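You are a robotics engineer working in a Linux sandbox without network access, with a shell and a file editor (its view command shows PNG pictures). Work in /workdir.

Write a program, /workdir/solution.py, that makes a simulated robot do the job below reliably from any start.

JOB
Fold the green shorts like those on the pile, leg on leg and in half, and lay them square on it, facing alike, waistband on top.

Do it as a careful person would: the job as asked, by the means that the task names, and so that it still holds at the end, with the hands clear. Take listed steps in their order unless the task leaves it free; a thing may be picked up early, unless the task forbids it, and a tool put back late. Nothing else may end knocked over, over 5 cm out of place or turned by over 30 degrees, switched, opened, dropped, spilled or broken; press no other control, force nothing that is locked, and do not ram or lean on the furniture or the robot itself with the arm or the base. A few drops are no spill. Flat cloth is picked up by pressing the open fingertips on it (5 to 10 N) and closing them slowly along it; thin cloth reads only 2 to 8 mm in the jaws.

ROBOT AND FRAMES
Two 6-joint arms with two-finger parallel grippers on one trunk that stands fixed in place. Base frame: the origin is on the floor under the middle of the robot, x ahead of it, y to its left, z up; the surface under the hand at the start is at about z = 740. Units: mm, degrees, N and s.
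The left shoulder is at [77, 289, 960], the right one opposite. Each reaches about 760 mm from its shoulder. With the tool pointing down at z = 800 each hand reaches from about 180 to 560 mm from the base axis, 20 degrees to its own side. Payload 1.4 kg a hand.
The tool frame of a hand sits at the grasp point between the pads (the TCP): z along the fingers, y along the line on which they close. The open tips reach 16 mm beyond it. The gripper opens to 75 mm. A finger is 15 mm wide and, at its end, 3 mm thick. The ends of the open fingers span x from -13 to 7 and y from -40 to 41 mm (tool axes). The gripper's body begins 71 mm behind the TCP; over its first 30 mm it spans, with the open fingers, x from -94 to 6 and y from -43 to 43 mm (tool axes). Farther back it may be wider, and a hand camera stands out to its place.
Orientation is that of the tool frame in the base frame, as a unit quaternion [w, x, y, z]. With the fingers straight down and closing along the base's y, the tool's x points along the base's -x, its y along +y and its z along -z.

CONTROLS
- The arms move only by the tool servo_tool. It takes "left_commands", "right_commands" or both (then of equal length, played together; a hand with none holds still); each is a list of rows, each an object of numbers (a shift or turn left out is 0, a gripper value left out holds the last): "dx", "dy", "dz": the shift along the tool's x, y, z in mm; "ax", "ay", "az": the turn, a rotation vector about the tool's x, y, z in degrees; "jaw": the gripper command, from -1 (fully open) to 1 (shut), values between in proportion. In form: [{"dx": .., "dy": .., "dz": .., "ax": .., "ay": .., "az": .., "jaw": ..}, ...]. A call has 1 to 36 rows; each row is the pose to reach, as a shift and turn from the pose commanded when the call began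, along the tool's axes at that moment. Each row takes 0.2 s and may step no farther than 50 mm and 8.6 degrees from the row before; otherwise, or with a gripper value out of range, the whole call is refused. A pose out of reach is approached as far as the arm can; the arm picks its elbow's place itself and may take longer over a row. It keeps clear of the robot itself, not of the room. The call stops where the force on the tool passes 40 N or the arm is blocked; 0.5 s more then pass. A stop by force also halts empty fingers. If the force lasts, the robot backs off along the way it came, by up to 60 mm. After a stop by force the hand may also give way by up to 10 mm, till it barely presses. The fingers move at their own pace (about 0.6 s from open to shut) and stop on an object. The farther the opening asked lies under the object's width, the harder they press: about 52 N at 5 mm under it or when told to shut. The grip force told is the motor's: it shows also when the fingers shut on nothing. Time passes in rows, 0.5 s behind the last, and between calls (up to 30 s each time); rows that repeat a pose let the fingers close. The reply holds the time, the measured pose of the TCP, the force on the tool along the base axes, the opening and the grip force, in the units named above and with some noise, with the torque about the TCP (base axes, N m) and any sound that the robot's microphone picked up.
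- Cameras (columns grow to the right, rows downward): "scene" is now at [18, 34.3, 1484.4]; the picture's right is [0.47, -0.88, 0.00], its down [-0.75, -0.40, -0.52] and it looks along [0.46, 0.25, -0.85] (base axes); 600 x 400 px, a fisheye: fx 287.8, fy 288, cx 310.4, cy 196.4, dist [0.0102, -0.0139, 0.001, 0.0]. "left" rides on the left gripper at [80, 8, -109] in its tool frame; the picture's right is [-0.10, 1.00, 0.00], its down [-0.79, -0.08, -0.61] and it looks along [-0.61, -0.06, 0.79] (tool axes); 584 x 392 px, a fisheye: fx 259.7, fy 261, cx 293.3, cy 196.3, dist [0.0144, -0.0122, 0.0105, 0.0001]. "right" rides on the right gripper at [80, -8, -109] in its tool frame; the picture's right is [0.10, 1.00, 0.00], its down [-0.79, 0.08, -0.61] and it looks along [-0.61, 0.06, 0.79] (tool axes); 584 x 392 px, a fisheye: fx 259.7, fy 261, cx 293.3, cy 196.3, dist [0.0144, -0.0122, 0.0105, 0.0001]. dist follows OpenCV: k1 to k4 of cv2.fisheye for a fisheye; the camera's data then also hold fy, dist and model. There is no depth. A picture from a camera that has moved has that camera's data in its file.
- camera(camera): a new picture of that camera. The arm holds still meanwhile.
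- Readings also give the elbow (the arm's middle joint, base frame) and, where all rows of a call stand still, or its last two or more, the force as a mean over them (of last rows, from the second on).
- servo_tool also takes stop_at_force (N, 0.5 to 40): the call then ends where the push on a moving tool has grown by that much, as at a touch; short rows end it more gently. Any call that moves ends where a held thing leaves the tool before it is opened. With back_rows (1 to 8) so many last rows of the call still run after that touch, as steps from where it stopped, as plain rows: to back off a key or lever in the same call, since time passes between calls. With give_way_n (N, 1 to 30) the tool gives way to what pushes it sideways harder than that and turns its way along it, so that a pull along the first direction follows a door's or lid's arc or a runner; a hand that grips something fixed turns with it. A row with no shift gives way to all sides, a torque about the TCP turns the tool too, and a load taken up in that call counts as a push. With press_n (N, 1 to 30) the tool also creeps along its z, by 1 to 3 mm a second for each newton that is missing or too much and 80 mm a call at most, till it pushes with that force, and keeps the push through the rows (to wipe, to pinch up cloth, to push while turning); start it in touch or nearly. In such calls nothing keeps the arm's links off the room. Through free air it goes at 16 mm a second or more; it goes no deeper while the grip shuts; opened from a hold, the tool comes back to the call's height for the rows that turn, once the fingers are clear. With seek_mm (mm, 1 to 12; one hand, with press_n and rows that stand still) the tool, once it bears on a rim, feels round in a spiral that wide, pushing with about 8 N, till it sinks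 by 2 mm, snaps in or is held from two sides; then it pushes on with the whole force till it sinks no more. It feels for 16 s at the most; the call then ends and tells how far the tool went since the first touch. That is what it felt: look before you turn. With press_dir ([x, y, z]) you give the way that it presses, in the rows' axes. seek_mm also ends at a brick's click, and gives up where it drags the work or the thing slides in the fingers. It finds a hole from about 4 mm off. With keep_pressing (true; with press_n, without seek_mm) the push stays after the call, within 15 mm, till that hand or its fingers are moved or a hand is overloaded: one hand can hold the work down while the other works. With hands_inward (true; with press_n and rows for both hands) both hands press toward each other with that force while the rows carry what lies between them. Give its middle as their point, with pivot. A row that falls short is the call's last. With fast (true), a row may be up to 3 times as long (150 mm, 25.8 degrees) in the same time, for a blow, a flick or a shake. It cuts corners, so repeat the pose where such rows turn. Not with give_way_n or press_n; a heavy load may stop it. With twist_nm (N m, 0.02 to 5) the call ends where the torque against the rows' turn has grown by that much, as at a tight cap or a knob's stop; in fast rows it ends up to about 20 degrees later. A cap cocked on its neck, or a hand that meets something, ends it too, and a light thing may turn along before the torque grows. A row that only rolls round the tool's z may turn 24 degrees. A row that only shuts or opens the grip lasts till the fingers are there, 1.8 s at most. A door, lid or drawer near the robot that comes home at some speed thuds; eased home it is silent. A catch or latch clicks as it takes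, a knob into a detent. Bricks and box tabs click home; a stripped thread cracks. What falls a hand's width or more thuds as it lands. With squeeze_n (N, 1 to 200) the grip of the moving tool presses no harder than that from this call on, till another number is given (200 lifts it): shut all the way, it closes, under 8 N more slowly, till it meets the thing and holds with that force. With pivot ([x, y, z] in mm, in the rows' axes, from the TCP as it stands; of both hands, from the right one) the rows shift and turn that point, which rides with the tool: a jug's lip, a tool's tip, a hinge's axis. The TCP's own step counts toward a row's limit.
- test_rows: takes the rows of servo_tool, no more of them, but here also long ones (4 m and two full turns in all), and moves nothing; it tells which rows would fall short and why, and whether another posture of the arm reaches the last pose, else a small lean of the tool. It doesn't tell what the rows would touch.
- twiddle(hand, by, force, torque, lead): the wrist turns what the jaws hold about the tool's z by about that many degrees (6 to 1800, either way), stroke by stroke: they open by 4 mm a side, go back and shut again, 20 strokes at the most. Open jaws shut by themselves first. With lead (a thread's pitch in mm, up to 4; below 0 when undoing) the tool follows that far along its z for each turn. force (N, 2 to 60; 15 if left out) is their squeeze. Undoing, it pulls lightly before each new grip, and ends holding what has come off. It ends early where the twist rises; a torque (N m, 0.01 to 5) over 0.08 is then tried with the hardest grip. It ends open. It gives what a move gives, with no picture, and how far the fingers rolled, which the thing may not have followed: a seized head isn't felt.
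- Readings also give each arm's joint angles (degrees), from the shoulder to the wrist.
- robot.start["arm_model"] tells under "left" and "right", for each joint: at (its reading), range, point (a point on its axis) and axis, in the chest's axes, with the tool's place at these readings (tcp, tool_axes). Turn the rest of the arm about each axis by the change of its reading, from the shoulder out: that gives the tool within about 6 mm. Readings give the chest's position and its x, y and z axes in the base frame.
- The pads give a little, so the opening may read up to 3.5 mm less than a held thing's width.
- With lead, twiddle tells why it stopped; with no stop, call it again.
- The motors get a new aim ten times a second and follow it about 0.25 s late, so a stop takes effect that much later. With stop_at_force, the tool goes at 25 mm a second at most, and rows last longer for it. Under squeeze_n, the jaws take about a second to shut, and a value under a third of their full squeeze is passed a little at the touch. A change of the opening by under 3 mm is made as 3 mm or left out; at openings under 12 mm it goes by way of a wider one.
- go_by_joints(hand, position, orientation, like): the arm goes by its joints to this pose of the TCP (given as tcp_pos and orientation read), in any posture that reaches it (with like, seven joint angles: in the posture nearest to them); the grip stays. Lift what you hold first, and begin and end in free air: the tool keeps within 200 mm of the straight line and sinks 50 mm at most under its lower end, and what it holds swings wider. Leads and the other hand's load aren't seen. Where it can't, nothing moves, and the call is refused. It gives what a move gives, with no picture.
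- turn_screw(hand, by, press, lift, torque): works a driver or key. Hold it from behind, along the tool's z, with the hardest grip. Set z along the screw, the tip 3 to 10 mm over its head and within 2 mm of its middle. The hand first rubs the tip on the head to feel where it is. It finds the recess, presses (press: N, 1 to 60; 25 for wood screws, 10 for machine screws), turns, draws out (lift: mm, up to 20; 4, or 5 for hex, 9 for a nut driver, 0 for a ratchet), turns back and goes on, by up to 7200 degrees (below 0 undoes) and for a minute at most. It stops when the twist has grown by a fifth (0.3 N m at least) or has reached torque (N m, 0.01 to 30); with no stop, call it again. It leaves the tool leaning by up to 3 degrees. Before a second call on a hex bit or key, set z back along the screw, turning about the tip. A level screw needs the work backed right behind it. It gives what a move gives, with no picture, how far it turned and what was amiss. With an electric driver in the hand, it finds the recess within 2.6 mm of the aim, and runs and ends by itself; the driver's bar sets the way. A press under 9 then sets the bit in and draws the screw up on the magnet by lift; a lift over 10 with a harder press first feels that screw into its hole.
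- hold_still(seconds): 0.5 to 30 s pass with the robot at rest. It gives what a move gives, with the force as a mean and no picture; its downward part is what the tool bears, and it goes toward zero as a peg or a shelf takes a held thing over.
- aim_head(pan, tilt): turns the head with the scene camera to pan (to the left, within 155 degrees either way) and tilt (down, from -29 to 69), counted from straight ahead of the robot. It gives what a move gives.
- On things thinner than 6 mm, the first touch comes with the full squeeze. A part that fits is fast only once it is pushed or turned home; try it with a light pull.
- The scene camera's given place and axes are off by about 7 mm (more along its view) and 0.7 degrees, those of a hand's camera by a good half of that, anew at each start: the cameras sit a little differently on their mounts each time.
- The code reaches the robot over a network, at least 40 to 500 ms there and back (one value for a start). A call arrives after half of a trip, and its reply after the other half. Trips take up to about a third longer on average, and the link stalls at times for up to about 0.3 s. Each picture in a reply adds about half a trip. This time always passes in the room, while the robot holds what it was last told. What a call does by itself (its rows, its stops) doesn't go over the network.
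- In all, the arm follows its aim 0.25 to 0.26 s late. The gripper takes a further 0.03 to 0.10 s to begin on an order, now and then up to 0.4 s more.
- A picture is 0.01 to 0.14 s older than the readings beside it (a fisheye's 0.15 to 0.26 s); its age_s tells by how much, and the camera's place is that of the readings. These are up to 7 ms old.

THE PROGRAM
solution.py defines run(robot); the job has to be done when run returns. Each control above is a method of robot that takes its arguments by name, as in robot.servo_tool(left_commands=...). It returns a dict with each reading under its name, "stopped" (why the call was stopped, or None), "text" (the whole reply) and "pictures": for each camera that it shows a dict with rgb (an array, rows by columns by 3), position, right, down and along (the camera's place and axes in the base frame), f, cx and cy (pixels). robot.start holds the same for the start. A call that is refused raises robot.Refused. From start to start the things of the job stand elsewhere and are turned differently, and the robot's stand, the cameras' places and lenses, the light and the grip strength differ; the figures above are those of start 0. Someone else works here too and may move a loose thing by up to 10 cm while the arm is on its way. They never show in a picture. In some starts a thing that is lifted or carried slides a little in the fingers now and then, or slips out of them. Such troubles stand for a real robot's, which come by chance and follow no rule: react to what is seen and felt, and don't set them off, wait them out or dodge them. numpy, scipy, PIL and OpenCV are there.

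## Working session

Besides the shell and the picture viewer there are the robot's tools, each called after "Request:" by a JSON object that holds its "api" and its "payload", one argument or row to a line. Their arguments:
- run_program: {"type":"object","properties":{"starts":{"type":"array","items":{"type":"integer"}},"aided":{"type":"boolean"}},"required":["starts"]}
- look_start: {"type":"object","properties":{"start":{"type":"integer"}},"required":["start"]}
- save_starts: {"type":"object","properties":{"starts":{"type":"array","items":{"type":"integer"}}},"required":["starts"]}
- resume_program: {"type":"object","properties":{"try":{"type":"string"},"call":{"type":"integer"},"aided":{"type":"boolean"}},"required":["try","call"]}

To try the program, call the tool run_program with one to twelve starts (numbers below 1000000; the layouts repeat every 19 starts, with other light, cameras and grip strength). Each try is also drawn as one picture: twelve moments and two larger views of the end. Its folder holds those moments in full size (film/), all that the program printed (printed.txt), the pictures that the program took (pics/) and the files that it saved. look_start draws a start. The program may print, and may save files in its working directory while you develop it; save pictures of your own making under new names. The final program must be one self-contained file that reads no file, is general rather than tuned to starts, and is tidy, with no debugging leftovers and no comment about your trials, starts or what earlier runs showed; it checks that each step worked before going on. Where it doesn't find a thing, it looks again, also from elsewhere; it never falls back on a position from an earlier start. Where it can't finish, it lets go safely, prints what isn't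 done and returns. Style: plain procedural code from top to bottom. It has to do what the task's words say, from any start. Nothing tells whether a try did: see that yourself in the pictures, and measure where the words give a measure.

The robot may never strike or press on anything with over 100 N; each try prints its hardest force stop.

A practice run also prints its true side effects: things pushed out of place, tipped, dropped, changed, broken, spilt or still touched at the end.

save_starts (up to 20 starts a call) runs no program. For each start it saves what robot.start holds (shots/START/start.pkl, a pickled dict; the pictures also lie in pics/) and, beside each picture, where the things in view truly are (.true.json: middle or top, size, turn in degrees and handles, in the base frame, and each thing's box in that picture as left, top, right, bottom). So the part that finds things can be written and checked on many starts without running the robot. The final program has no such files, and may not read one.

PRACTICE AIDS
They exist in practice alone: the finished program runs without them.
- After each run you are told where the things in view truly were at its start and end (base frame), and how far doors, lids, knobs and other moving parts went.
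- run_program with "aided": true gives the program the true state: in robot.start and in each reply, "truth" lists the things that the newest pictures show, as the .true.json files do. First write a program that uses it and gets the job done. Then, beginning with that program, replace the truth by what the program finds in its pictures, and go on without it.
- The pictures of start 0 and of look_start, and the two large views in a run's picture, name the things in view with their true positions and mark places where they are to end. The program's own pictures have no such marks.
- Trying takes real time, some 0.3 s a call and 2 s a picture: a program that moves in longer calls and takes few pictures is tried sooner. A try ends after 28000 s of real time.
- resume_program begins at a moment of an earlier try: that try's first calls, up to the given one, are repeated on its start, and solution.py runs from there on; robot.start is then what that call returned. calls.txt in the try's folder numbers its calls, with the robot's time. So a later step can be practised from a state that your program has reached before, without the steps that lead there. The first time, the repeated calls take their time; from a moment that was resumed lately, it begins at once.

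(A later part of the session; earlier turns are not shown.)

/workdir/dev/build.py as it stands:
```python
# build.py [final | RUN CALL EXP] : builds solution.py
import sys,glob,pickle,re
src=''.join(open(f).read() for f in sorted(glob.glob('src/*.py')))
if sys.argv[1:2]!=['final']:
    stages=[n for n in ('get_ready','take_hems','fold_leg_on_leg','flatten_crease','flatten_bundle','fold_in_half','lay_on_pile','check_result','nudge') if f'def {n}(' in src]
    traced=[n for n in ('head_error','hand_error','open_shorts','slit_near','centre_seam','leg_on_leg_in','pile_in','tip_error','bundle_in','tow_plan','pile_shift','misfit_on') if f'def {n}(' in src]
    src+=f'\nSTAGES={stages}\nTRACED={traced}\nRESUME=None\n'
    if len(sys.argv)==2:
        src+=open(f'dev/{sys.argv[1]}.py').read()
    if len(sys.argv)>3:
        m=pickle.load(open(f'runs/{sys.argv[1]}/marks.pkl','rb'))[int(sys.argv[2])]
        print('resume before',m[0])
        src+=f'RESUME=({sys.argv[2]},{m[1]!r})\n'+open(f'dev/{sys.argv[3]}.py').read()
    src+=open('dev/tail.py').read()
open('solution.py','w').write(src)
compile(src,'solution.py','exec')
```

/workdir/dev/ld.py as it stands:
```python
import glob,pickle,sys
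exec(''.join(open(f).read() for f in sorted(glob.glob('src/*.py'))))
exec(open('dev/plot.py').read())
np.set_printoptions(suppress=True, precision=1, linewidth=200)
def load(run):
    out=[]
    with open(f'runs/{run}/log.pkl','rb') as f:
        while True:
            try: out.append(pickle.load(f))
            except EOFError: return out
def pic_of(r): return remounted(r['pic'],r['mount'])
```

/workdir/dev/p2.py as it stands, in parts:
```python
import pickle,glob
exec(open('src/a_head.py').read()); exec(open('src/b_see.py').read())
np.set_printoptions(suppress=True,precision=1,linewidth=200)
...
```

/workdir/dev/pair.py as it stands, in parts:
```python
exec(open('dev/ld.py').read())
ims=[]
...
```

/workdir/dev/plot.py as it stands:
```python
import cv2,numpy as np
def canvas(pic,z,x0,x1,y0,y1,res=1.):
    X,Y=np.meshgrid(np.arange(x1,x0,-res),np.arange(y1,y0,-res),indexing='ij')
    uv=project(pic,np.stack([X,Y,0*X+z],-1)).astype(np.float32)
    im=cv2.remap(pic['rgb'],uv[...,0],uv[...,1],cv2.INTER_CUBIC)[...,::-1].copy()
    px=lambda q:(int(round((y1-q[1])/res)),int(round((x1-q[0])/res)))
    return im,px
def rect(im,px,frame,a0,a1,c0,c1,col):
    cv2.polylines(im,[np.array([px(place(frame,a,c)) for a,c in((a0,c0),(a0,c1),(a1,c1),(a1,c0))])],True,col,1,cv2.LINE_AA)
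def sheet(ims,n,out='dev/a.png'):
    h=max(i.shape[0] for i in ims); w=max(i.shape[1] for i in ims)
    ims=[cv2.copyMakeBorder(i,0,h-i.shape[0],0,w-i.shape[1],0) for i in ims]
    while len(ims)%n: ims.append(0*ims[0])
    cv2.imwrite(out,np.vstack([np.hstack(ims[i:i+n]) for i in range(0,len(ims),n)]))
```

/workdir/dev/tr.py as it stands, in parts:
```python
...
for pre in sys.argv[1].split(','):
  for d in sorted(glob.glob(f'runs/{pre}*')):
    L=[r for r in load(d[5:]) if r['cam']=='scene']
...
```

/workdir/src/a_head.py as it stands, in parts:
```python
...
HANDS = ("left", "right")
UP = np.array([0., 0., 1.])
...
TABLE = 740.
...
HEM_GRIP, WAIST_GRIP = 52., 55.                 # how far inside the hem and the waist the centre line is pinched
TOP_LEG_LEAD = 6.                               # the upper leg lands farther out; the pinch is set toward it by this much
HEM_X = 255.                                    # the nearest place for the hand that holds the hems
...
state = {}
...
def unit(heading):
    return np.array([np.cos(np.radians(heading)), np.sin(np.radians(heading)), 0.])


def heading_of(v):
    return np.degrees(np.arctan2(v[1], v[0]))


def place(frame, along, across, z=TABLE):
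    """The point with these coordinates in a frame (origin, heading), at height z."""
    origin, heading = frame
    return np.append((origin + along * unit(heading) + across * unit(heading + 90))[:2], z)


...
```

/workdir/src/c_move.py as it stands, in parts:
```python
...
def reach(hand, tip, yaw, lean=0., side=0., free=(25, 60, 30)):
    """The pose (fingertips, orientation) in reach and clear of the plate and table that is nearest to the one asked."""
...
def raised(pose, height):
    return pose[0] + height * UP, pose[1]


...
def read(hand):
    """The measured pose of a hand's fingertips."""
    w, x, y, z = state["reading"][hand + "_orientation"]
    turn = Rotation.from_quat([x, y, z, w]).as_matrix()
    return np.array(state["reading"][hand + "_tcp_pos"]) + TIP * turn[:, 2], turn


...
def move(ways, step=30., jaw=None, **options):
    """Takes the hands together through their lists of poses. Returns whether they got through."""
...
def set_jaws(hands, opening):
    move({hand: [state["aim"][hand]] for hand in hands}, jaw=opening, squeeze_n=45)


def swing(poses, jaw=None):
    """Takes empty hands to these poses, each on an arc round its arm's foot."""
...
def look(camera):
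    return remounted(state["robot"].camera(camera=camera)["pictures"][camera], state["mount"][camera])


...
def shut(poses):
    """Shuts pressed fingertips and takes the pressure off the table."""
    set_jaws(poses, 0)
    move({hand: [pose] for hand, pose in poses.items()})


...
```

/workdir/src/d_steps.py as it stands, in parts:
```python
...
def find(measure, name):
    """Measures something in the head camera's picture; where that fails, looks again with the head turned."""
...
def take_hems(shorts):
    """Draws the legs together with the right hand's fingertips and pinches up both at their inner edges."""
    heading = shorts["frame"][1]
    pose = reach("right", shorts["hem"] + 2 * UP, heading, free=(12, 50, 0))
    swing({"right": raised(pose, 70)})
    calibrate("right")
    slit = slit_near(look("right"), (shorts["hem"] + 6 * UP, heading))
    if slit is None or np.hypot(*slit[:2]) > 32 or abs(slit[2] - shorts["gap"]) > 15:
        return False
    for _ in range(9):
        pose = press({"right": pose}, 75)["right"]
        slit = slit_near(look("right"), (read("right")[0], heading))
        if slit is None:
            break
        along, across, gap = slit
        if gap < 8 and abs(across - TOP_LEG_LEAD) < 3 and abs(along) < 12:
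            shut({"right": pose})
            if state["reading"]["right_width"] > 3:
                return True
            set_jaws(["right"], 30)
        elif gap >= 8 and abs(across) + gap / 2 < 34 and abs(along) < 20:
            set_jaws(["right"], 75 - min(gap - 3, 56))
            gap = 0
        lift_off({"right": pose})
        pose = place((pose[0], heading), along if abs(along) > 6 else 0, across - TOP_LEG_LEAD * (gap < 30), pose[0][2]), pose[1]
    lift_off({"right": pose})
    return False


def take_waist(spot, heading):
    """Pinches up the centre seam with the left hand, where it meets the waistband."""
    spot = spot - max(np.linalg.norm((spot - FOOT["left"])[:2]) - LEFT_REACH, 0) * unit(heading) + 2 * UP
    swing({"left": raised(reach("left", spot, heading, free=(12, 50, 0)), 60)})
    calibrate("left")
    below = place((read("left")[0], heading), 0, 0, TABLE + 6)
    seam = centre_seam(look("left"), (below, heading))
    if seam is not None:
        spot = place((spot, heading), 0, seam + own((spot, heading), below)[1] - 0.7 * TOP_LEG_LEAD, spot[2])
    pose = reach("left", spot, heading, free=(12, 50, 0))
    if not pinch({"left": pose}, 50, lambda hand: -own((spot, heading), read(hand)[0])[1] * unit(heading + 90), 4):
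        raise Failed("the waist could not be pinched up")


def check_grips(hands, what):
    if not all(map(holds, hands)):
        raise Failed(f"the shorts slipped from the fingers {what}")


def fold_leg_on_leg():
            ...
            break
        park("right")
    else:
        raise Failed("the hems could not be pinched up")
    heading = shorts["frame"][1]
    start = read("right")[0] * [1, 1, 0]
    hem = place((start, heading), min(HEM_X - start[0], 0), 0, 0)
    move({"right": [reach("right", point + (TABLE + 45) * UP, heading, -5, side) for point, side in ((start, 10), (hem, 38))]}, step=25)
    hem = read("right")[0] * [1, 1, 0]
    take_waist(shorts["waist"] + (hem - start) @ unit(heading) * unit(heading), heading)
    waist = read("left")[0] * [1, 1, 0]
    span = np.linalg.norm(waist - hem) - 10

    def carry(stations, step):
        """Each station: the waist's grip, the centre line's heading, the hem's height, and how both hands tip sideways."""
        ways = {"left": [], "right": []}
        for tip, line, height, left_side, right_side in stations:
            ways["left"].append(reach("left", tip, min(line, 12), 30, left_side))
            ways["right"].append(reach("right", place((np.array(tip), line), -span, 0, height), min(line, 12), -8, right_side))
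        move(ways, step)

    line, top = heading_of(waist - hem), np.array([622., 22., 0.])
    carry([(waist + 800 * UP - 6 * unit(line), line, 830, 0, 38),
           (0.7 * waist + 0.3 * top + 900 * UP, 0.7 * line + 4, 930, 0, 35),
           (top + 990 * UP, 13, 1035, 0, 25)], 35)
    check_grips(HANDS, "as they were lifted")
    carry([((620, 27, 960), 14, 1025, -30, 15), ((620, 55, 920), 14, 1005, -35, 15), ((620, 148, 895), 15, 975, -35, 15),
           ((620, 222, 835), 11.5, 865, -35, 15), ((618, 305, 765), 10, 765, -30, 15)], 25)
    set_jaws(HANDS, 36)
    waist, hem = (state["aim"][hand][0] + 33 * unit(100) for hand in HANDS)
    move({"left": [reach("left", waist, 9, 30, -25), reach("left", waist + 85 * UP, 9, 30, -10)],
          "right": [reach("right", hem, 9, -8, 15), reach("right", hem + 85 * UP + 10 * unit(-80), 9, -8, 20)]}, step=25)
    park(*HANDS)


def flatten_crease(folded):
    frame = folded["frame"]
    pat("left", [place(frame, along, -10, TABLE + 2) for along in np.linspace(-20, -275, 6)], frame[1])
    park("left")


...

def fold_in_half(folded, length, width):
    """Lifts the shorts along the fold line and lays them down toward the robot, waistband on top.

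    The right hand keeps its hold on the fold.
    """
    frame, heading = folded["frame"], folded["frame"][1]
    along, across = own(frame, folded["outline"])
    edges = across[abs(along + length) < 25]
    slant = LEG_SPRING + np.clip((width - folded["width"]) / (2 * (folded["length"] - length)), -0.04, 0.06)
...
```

View /workdir/dev/a.png

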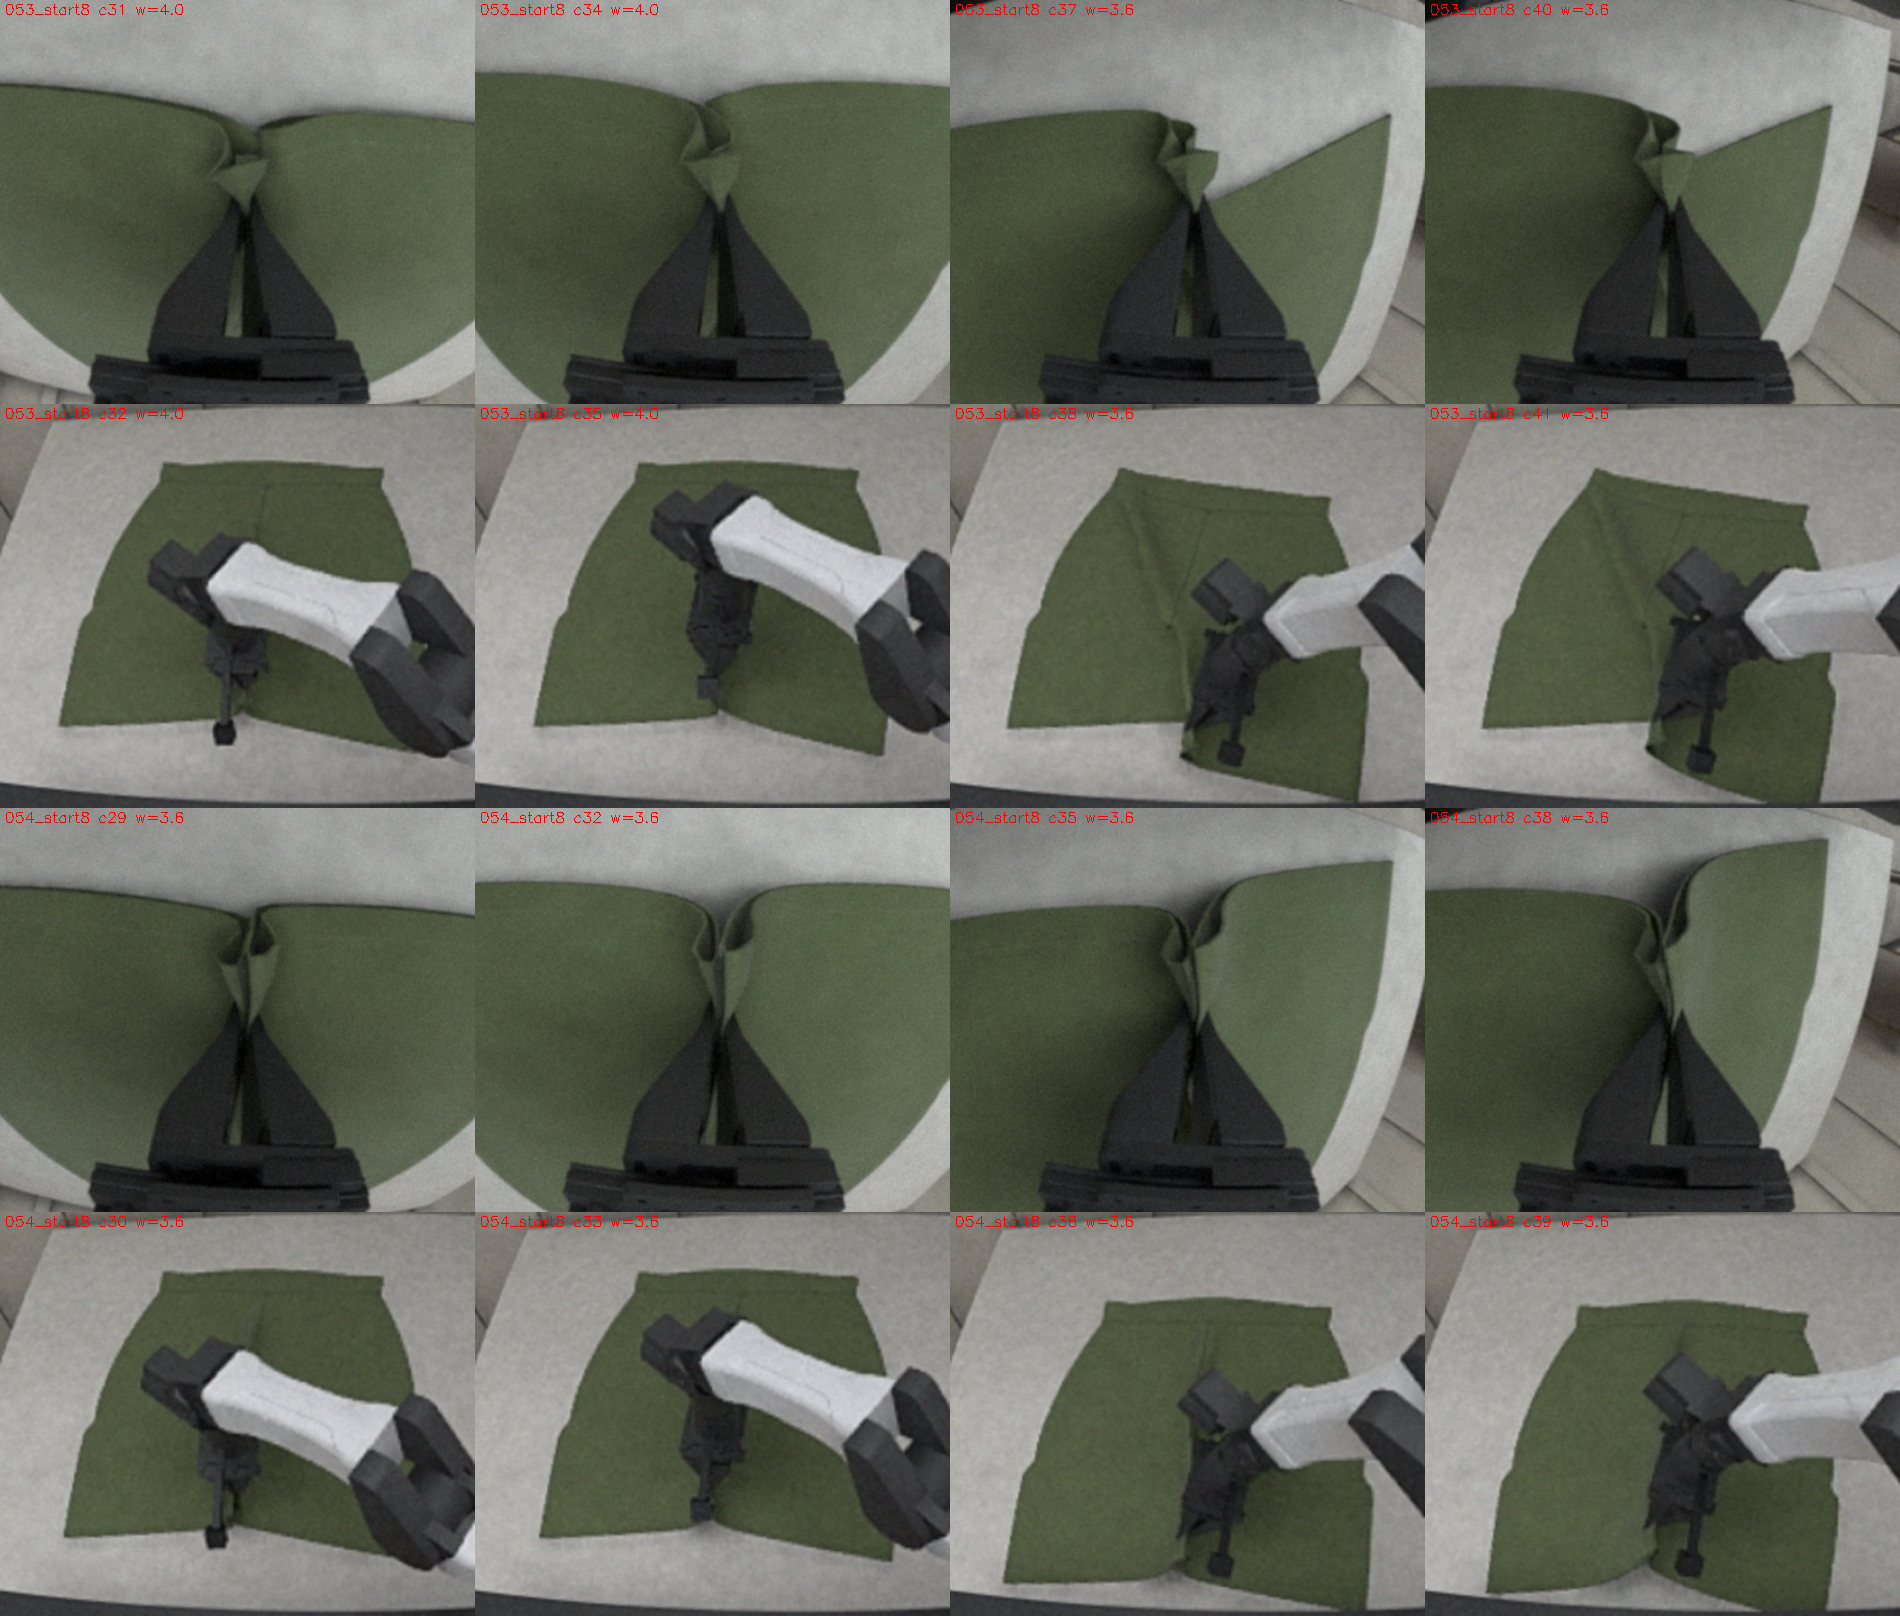

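```bash
cd /workdir && cat > dev/f1.py <<'E'
# f1.py RUNPREFIX : fold 1 before and after the pats, and the left hand's view at fold 2
exec(open('dev/ld.py').read())
ims=[]
for pre in sys.argv[1].split(','):
  for d in sorted(glob.glob(f'runs/{pre}*')):
    L=load(d[5:]); k=[i for i,r in enumerate(L) if r['stage']=='flatten_crease']
    if not k: continue
    for r in (L[k[0]-1],L[k[0]]):
        im,px=canvas(pic_of(r),748,170,720,-40,380,550/600); g=im.astype(float); g=np.clip((g-25)*2.0,0,255).astype(np.uint8)
        cv2.putText(g,d[5:],(4,14),0,0.5,(0,0,255),1); ims.append(g)
    r=[r for r in L if r['stage']=='fold_in_half' and r['cam']=='left'][0]
    im=cv2.resize(r['pic']['rgb'][:330,:,::-1],(980,600),interpolation=cv2.INTER_CUBIC); im=np.clip((im-15.)*1.8,0,255).astype(np.uint8)
    ims[-2:]=[np.hstack([ims[-2],ims[-1],im[:len(ims[-1])]]) if len(ims[-1])<=600 else np.hstack([ims[-2][:600],ims[-1][:600],im])]
sheet(ims,1)
E
python3 dev/f1.py 052_start1,052_start2
```

```text
(no output)
```

View /workdir/dev/a.png

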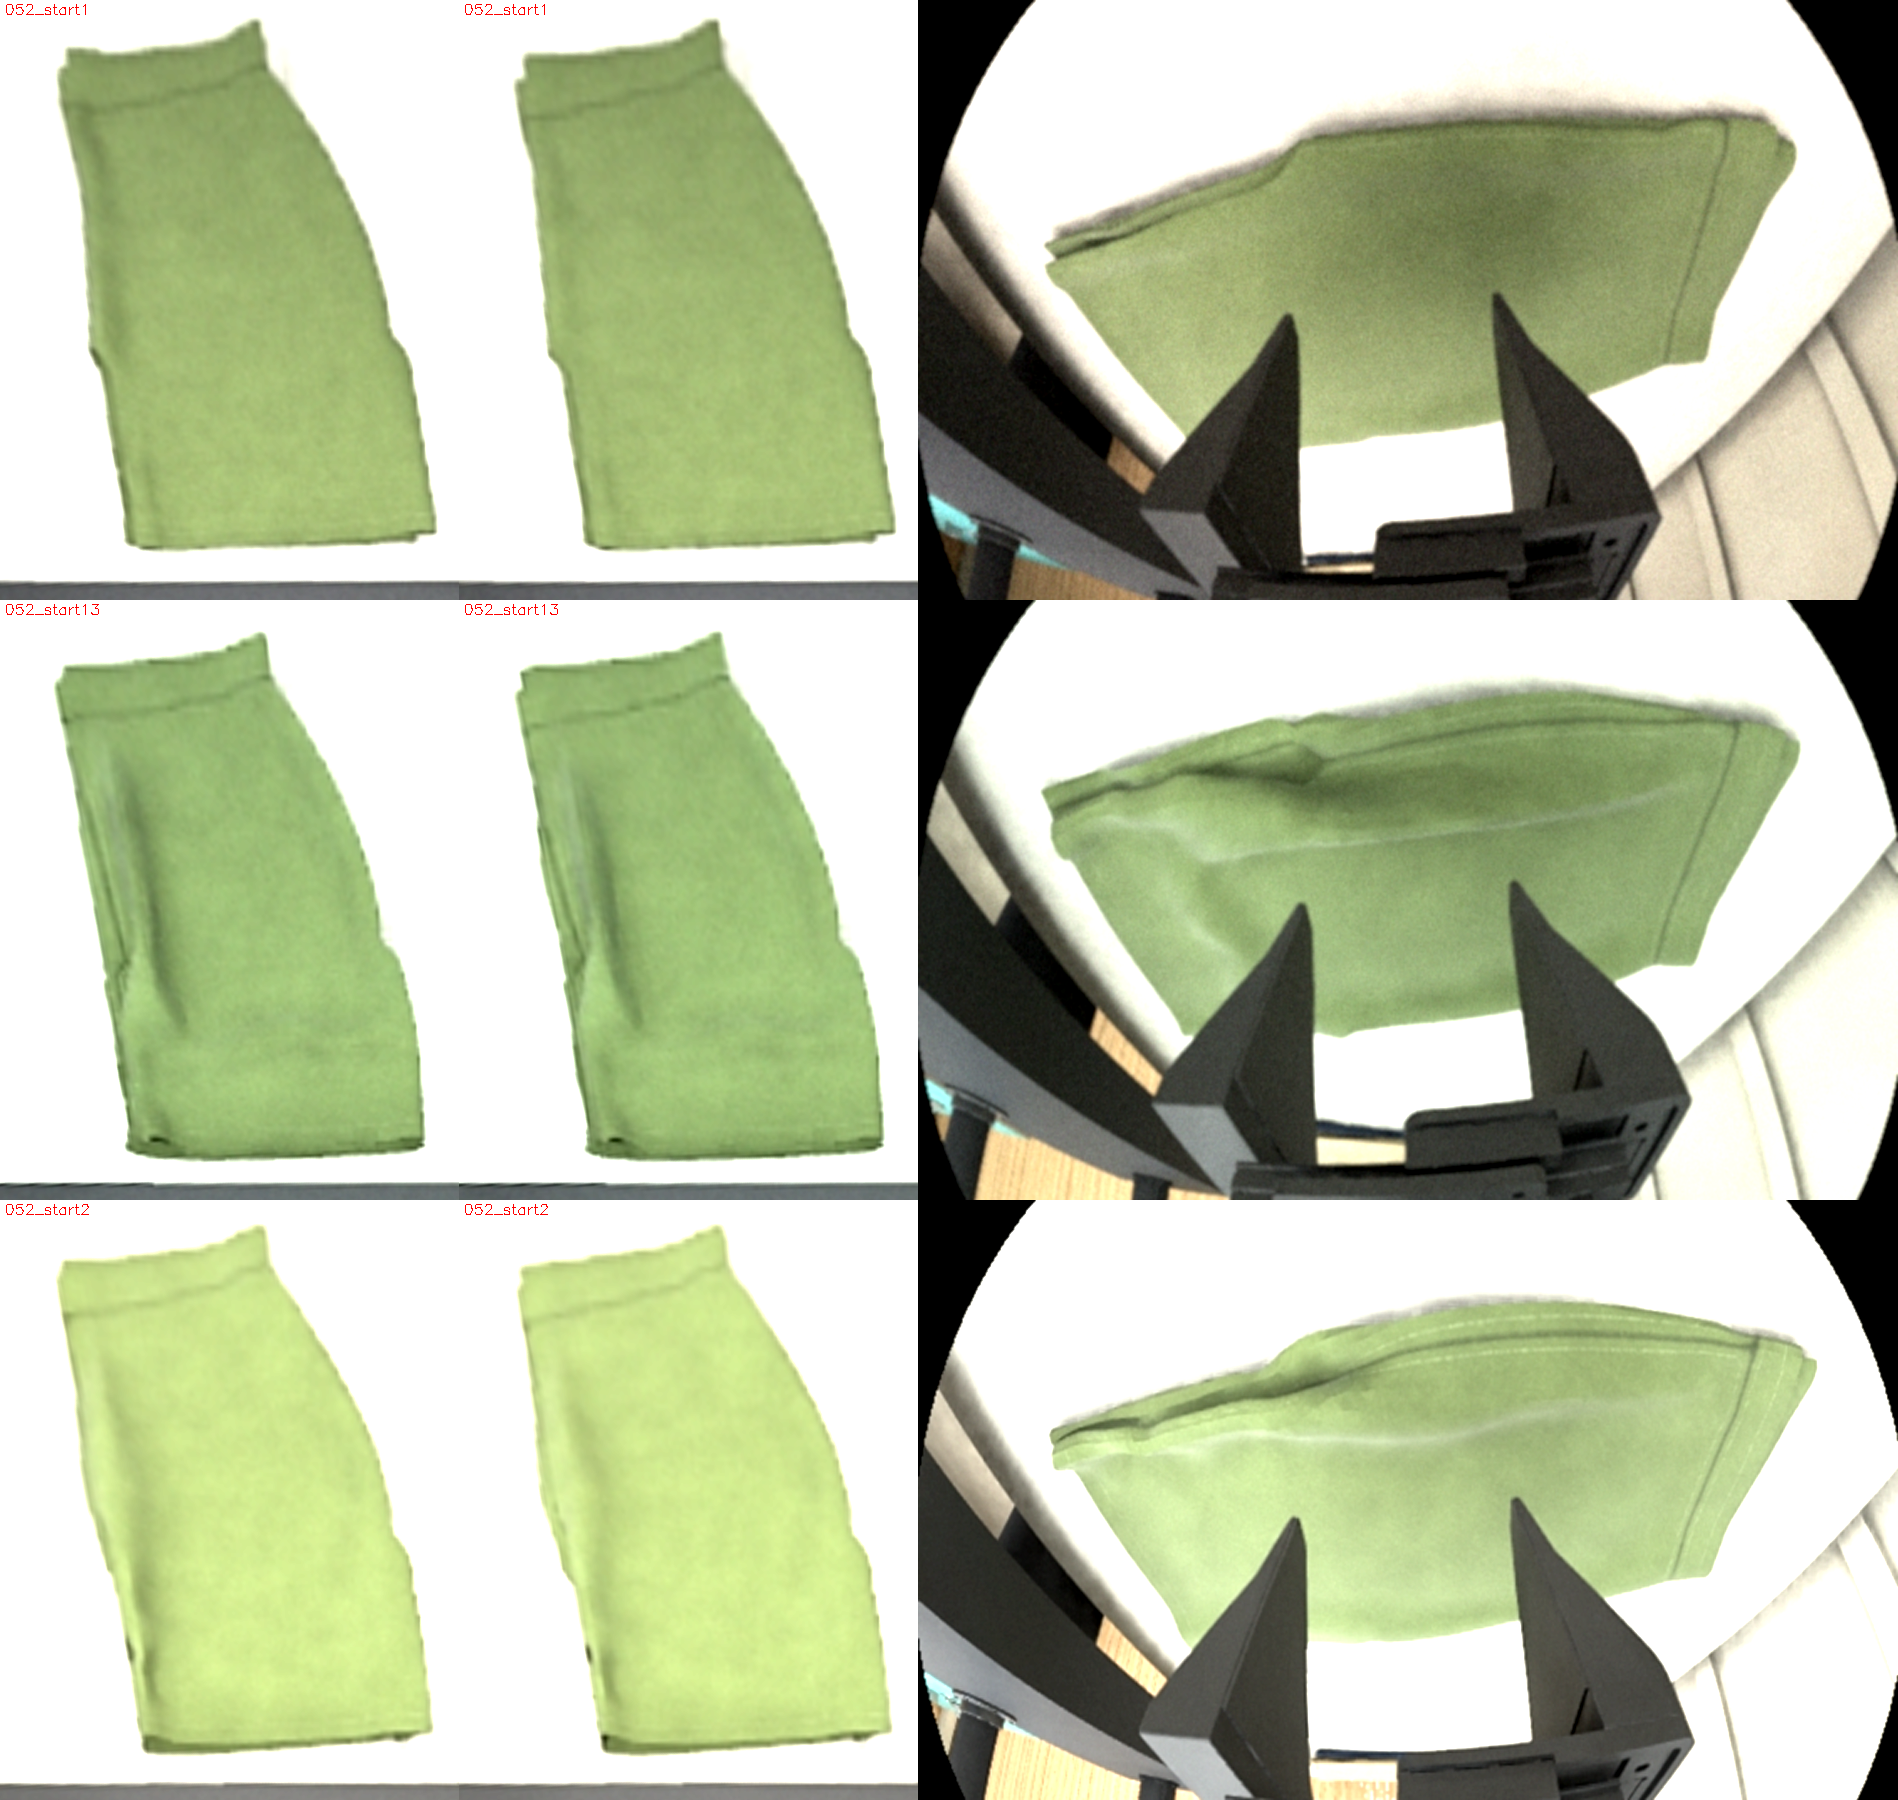

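```bash
cd /workdir && python3 - <<'E'
s=open('src/d_steps.py').read()
s=s.replace("if gap < 8 and abs(across - TOP_LEG_LEAD) < 3 and abs(along) < 12:","if gap < 8 and abs(across) < 3 and abs(along) < 12:")
s=s.replace('''            gap = 0
''','')
s=s.replace("across - TOP_LEG_LEAD * (gap < 30), pose","across, pose").replace("0.7 * TOP_LEG_LEAD","TOP_LEG_LEAD")
old=s[s.index('    waist = read("left")[0] * [1, 1, 0]\n'):s.index('    set_jaws(HANDS, 36)')]
new='''    lay_leg_on_leg()


def lay_leg_on_leg():
    waist, hem = (read(hand)[0] * [1, 1, 0] for hand in HANDS)
    span = np.linalg.norm(waist - hem)

    def carry(stations, step):
        """Each station: the waist's grip, the centre line's heading and slack, the hem's height, and how both hands tip sideways."""
        ways = {"left": [], "right": []}
        for tip, line, slack, height, left_side, right_side in stations:
            ways["left"].append(reach("left", tip, min(line, 12), 30, left_side))
            ways["right"].append(reach("right", place((np.array(tip), line), slack - span, 0, height), min(line, 12), -8, right_side))
        move(ways, step)

    line, top = heading_of(waist - hem), np.array([622., 22., 0.])
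    carry([(waist + 800 * UP - 6 * unit(line), line, 10, 830, 0, 38),
           (0.7 * waist + 0.3 * top + 900 * UP, 0.7 * line + 4, 10, 930, 0, 35),
           (top + 990 * UP, 13, 10, 1035, 0, 25)], 35)
    check_grips(HANDS, "as they were lifted")
    carry([((620, 27, 960), 14, 10, 1025, -30, 15), ((620, 55, 920), 14, 10, 1005, -35, 15), ((620, 148, 895), 15, 3, 975, -35, 15),
           ((622, 222, 835), 11.5, -8, 865, -35, 15), ((624, 305, 765), 10, -14, 765, -30, 15)], 25)
'''
s=s.replace(old,new)
s=s.replace('''    hem = read("right")[0] * [1, 1, 0]
    take_waist(shorts["waist"] + (hem - start)''','''    take_waist(shorts["waist"] + (read("right")[0] - start)''')
open('src/d_steps.py','w').write(s)
s=open('src/a_head.py').read()
s=s.replace("TOP_LEG_LEAD = 6. ","TOP_LEG_LEAD = 4. ")
open('src/a_head.py','w').write(s)
s=open('src/c_move.py').read()
s=s.replace('''    move({hand: [pose] for hand, pose in poses.items()})
''','''    move({hand: [pose] for hand, pose in poses.items()}, jaw=0, squeeze_n=200)
''')
open('src/c_move.py','w').write(s)
s=open('dev/build.py').read()
s=s.replace("'flatten_crease'","'lay_leg_on_leg','flatten_crease'")
open('dev/build.py','w').write(s)
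E
cat > dev/x8.py <<'E'
def resumed(*a):
    lay_leg_on_leg()
    flatten_crease(find(leg_on_leg_in, "the shorts, folded leg on leg"))
    folded = find(leg_on_leg_in, "the shorts, folded leg on leg")
    state["stage"]="fold_in_half"
    pose = reach("left", place(folded["frame"],-250,-28,TABLE+4), folded["frame"][1] - 90, 18, free=(12, 50, 0))
    swing({"left": raised(pose, 90)})
    look("left")
E
for s in 2 13; do cut -c1-200 runs/052_start$s/log.txt | sed -n '/centre_seam/,/flatten_crease/p' | grep -v TRUTH; done
```

```text
      centre_seam -6.0
  27 servo t=45.6 [11s] L [622  32 772] [ 9 37 -1] F=[-5  4  0] M=0.06 w=50.0 g=0  
  28 servo t=47.9 [18s] L [619  33 746] [ 7 35  1] F=[-6  3 14] M=0.22 w=49.9 g=0  
  29 servo t=48.9 [6s] L [621  34 746] [ 7 36  0] F=[-2  0 15] M=0.04 w=49.9 g=0  
  30 servo t=51.0 [19s] L [622  31 747] [ 7 37  0] F=[-3  0 14] M=-0.03 w=4.7 g=43  
  31 servo t=52.4 [11s] L [625  31 751] [ 8 38 -1] F=[ 1 -2  5] M=-0.05 w=4.6 g=43  
  32 servo t=55.3 [21s] L [617  21 963] [ 8 49 -3] F=[-1  0 -2] M=0.04 w=4.4 g=42 | R [ 280  -54 1026] [11 -4 27] F=[ 3  2 -2] M=-0.04 w=3.3 g=56  
  33 servo t=61.0 [44s] L [613 300 767] [ 10  29 -30] F=[-2 -2  0] M=-0.05 w=4.3 g=41 | R [267 241 769] [ 8 -3 25] F=[-1  0  0] M=0.07 w=3.3 g=56  
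  34 servo t=62.1 [8s] L [615 301 768] [ 10  30 -30] F=[-1 -1  0] M=-0.00 w=36.3 g=0 | R [267 241 769] [ 8 -3 25] F=[-1 -2  1] M=0.02 w=36.3 g=0  
  35 servo t=64.4 [12s] L [610 339 842] [  9  29 -10] F=[-2  0 -2] M=0.05 w=36.3 g=0 | R [263 262 833] [ 6  3 26] F=[-1 -2 -1] M=-0.04 w=36.3 g=0  
  36 servo t=71.8 [8s] L [ 94 594 997] [75  0 -1] F=[1 0 0] M=0.03 w=75.0 g=0 | R [  92 -594  997] [-75   0   0] F=[ 0  0 -1] M=-0.02 w=75.0 g=0  
  37 look#9 scene
      leg_on_leg_in {'frame': [[658.7, 328.7, 0.0], 7.5], 'length': 470.7, 'width': 290.0}
===== flatten_crease after call 37
      centre_seam -4.0
  26 servo t=39.4 [11s] L [629 138 782] [ 2 26 -1] F=[-1  0  0] M=-0.01 w=50.0 g=0  
  27 servo t=41.5 [17s] L [616 138 744] [ 2 22  1] F=[ 0  0 11] M=0.10 w=50.0 g=0  
  28 servo t=43.7 [25s] L [619 137 744] [ 2 23  0] F=[-3  1 14] M=0.02 w=5.1 g=41  
  29 servo t=44.9 [15s] L [622 137 750] [ 2 24  0] F=[-6  2  3] M=0.04 w=4.8 g=39  
  30 servo t=48.5 [33s] L [616  21 975] [ 7 50 -3] F=[-3  1 -1] M=0.04 w=4.6 g=38 | R [ 278  -56 1023] [11 -4 26] F=[ 0  1 -2] M=0.00 w=5.3 g=50  
  31 servo t=54.1 [45s] L [611 299 767] [ 10  29 -30] F=[0 0 0] M=-0.06 w=4.6 g=37 | R [271 239 766] [ 8 -3 24] F=[-4 -4  2] M=0.05 w=5.1 g=49  
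  32 servo t=55.1 [9s] L [612 300 767] [ 10  29 -30] F=[-2 -1  0] M=-0.00 w=36.5 g=0 | R [272 242 767] [ 7 -3 25] F=[-1 -2  0] M=0.01 w=36.3 g=0  
  33 servo t=57.2 [13s] L [609 337 835] [  9  29 -10] F=[ 0  0 -1] M=0.03 w=36.5 g=0 | R [263 263 835] [ 6  8 24] F=[-1 -2 -1] M=-0.04 w=36.3 g=0  
  34 servo t=64.5 [7s] L [ 96 594 995] [75  0 -1] F=[0 1 1] M=0.02 w=75.0 g=0 | R [  94 -592  997] [-75   0   1] F=[ 0 -1  0] M=-0.03 w=75.0 g=0  
  35 look#9 scene
      leg_on_leg_in {'frame': [[647.8, 329.1, 0.0], 9.5], 'length': 477.8, 'width': 273.1}
===== flatten_crease after call 35
```

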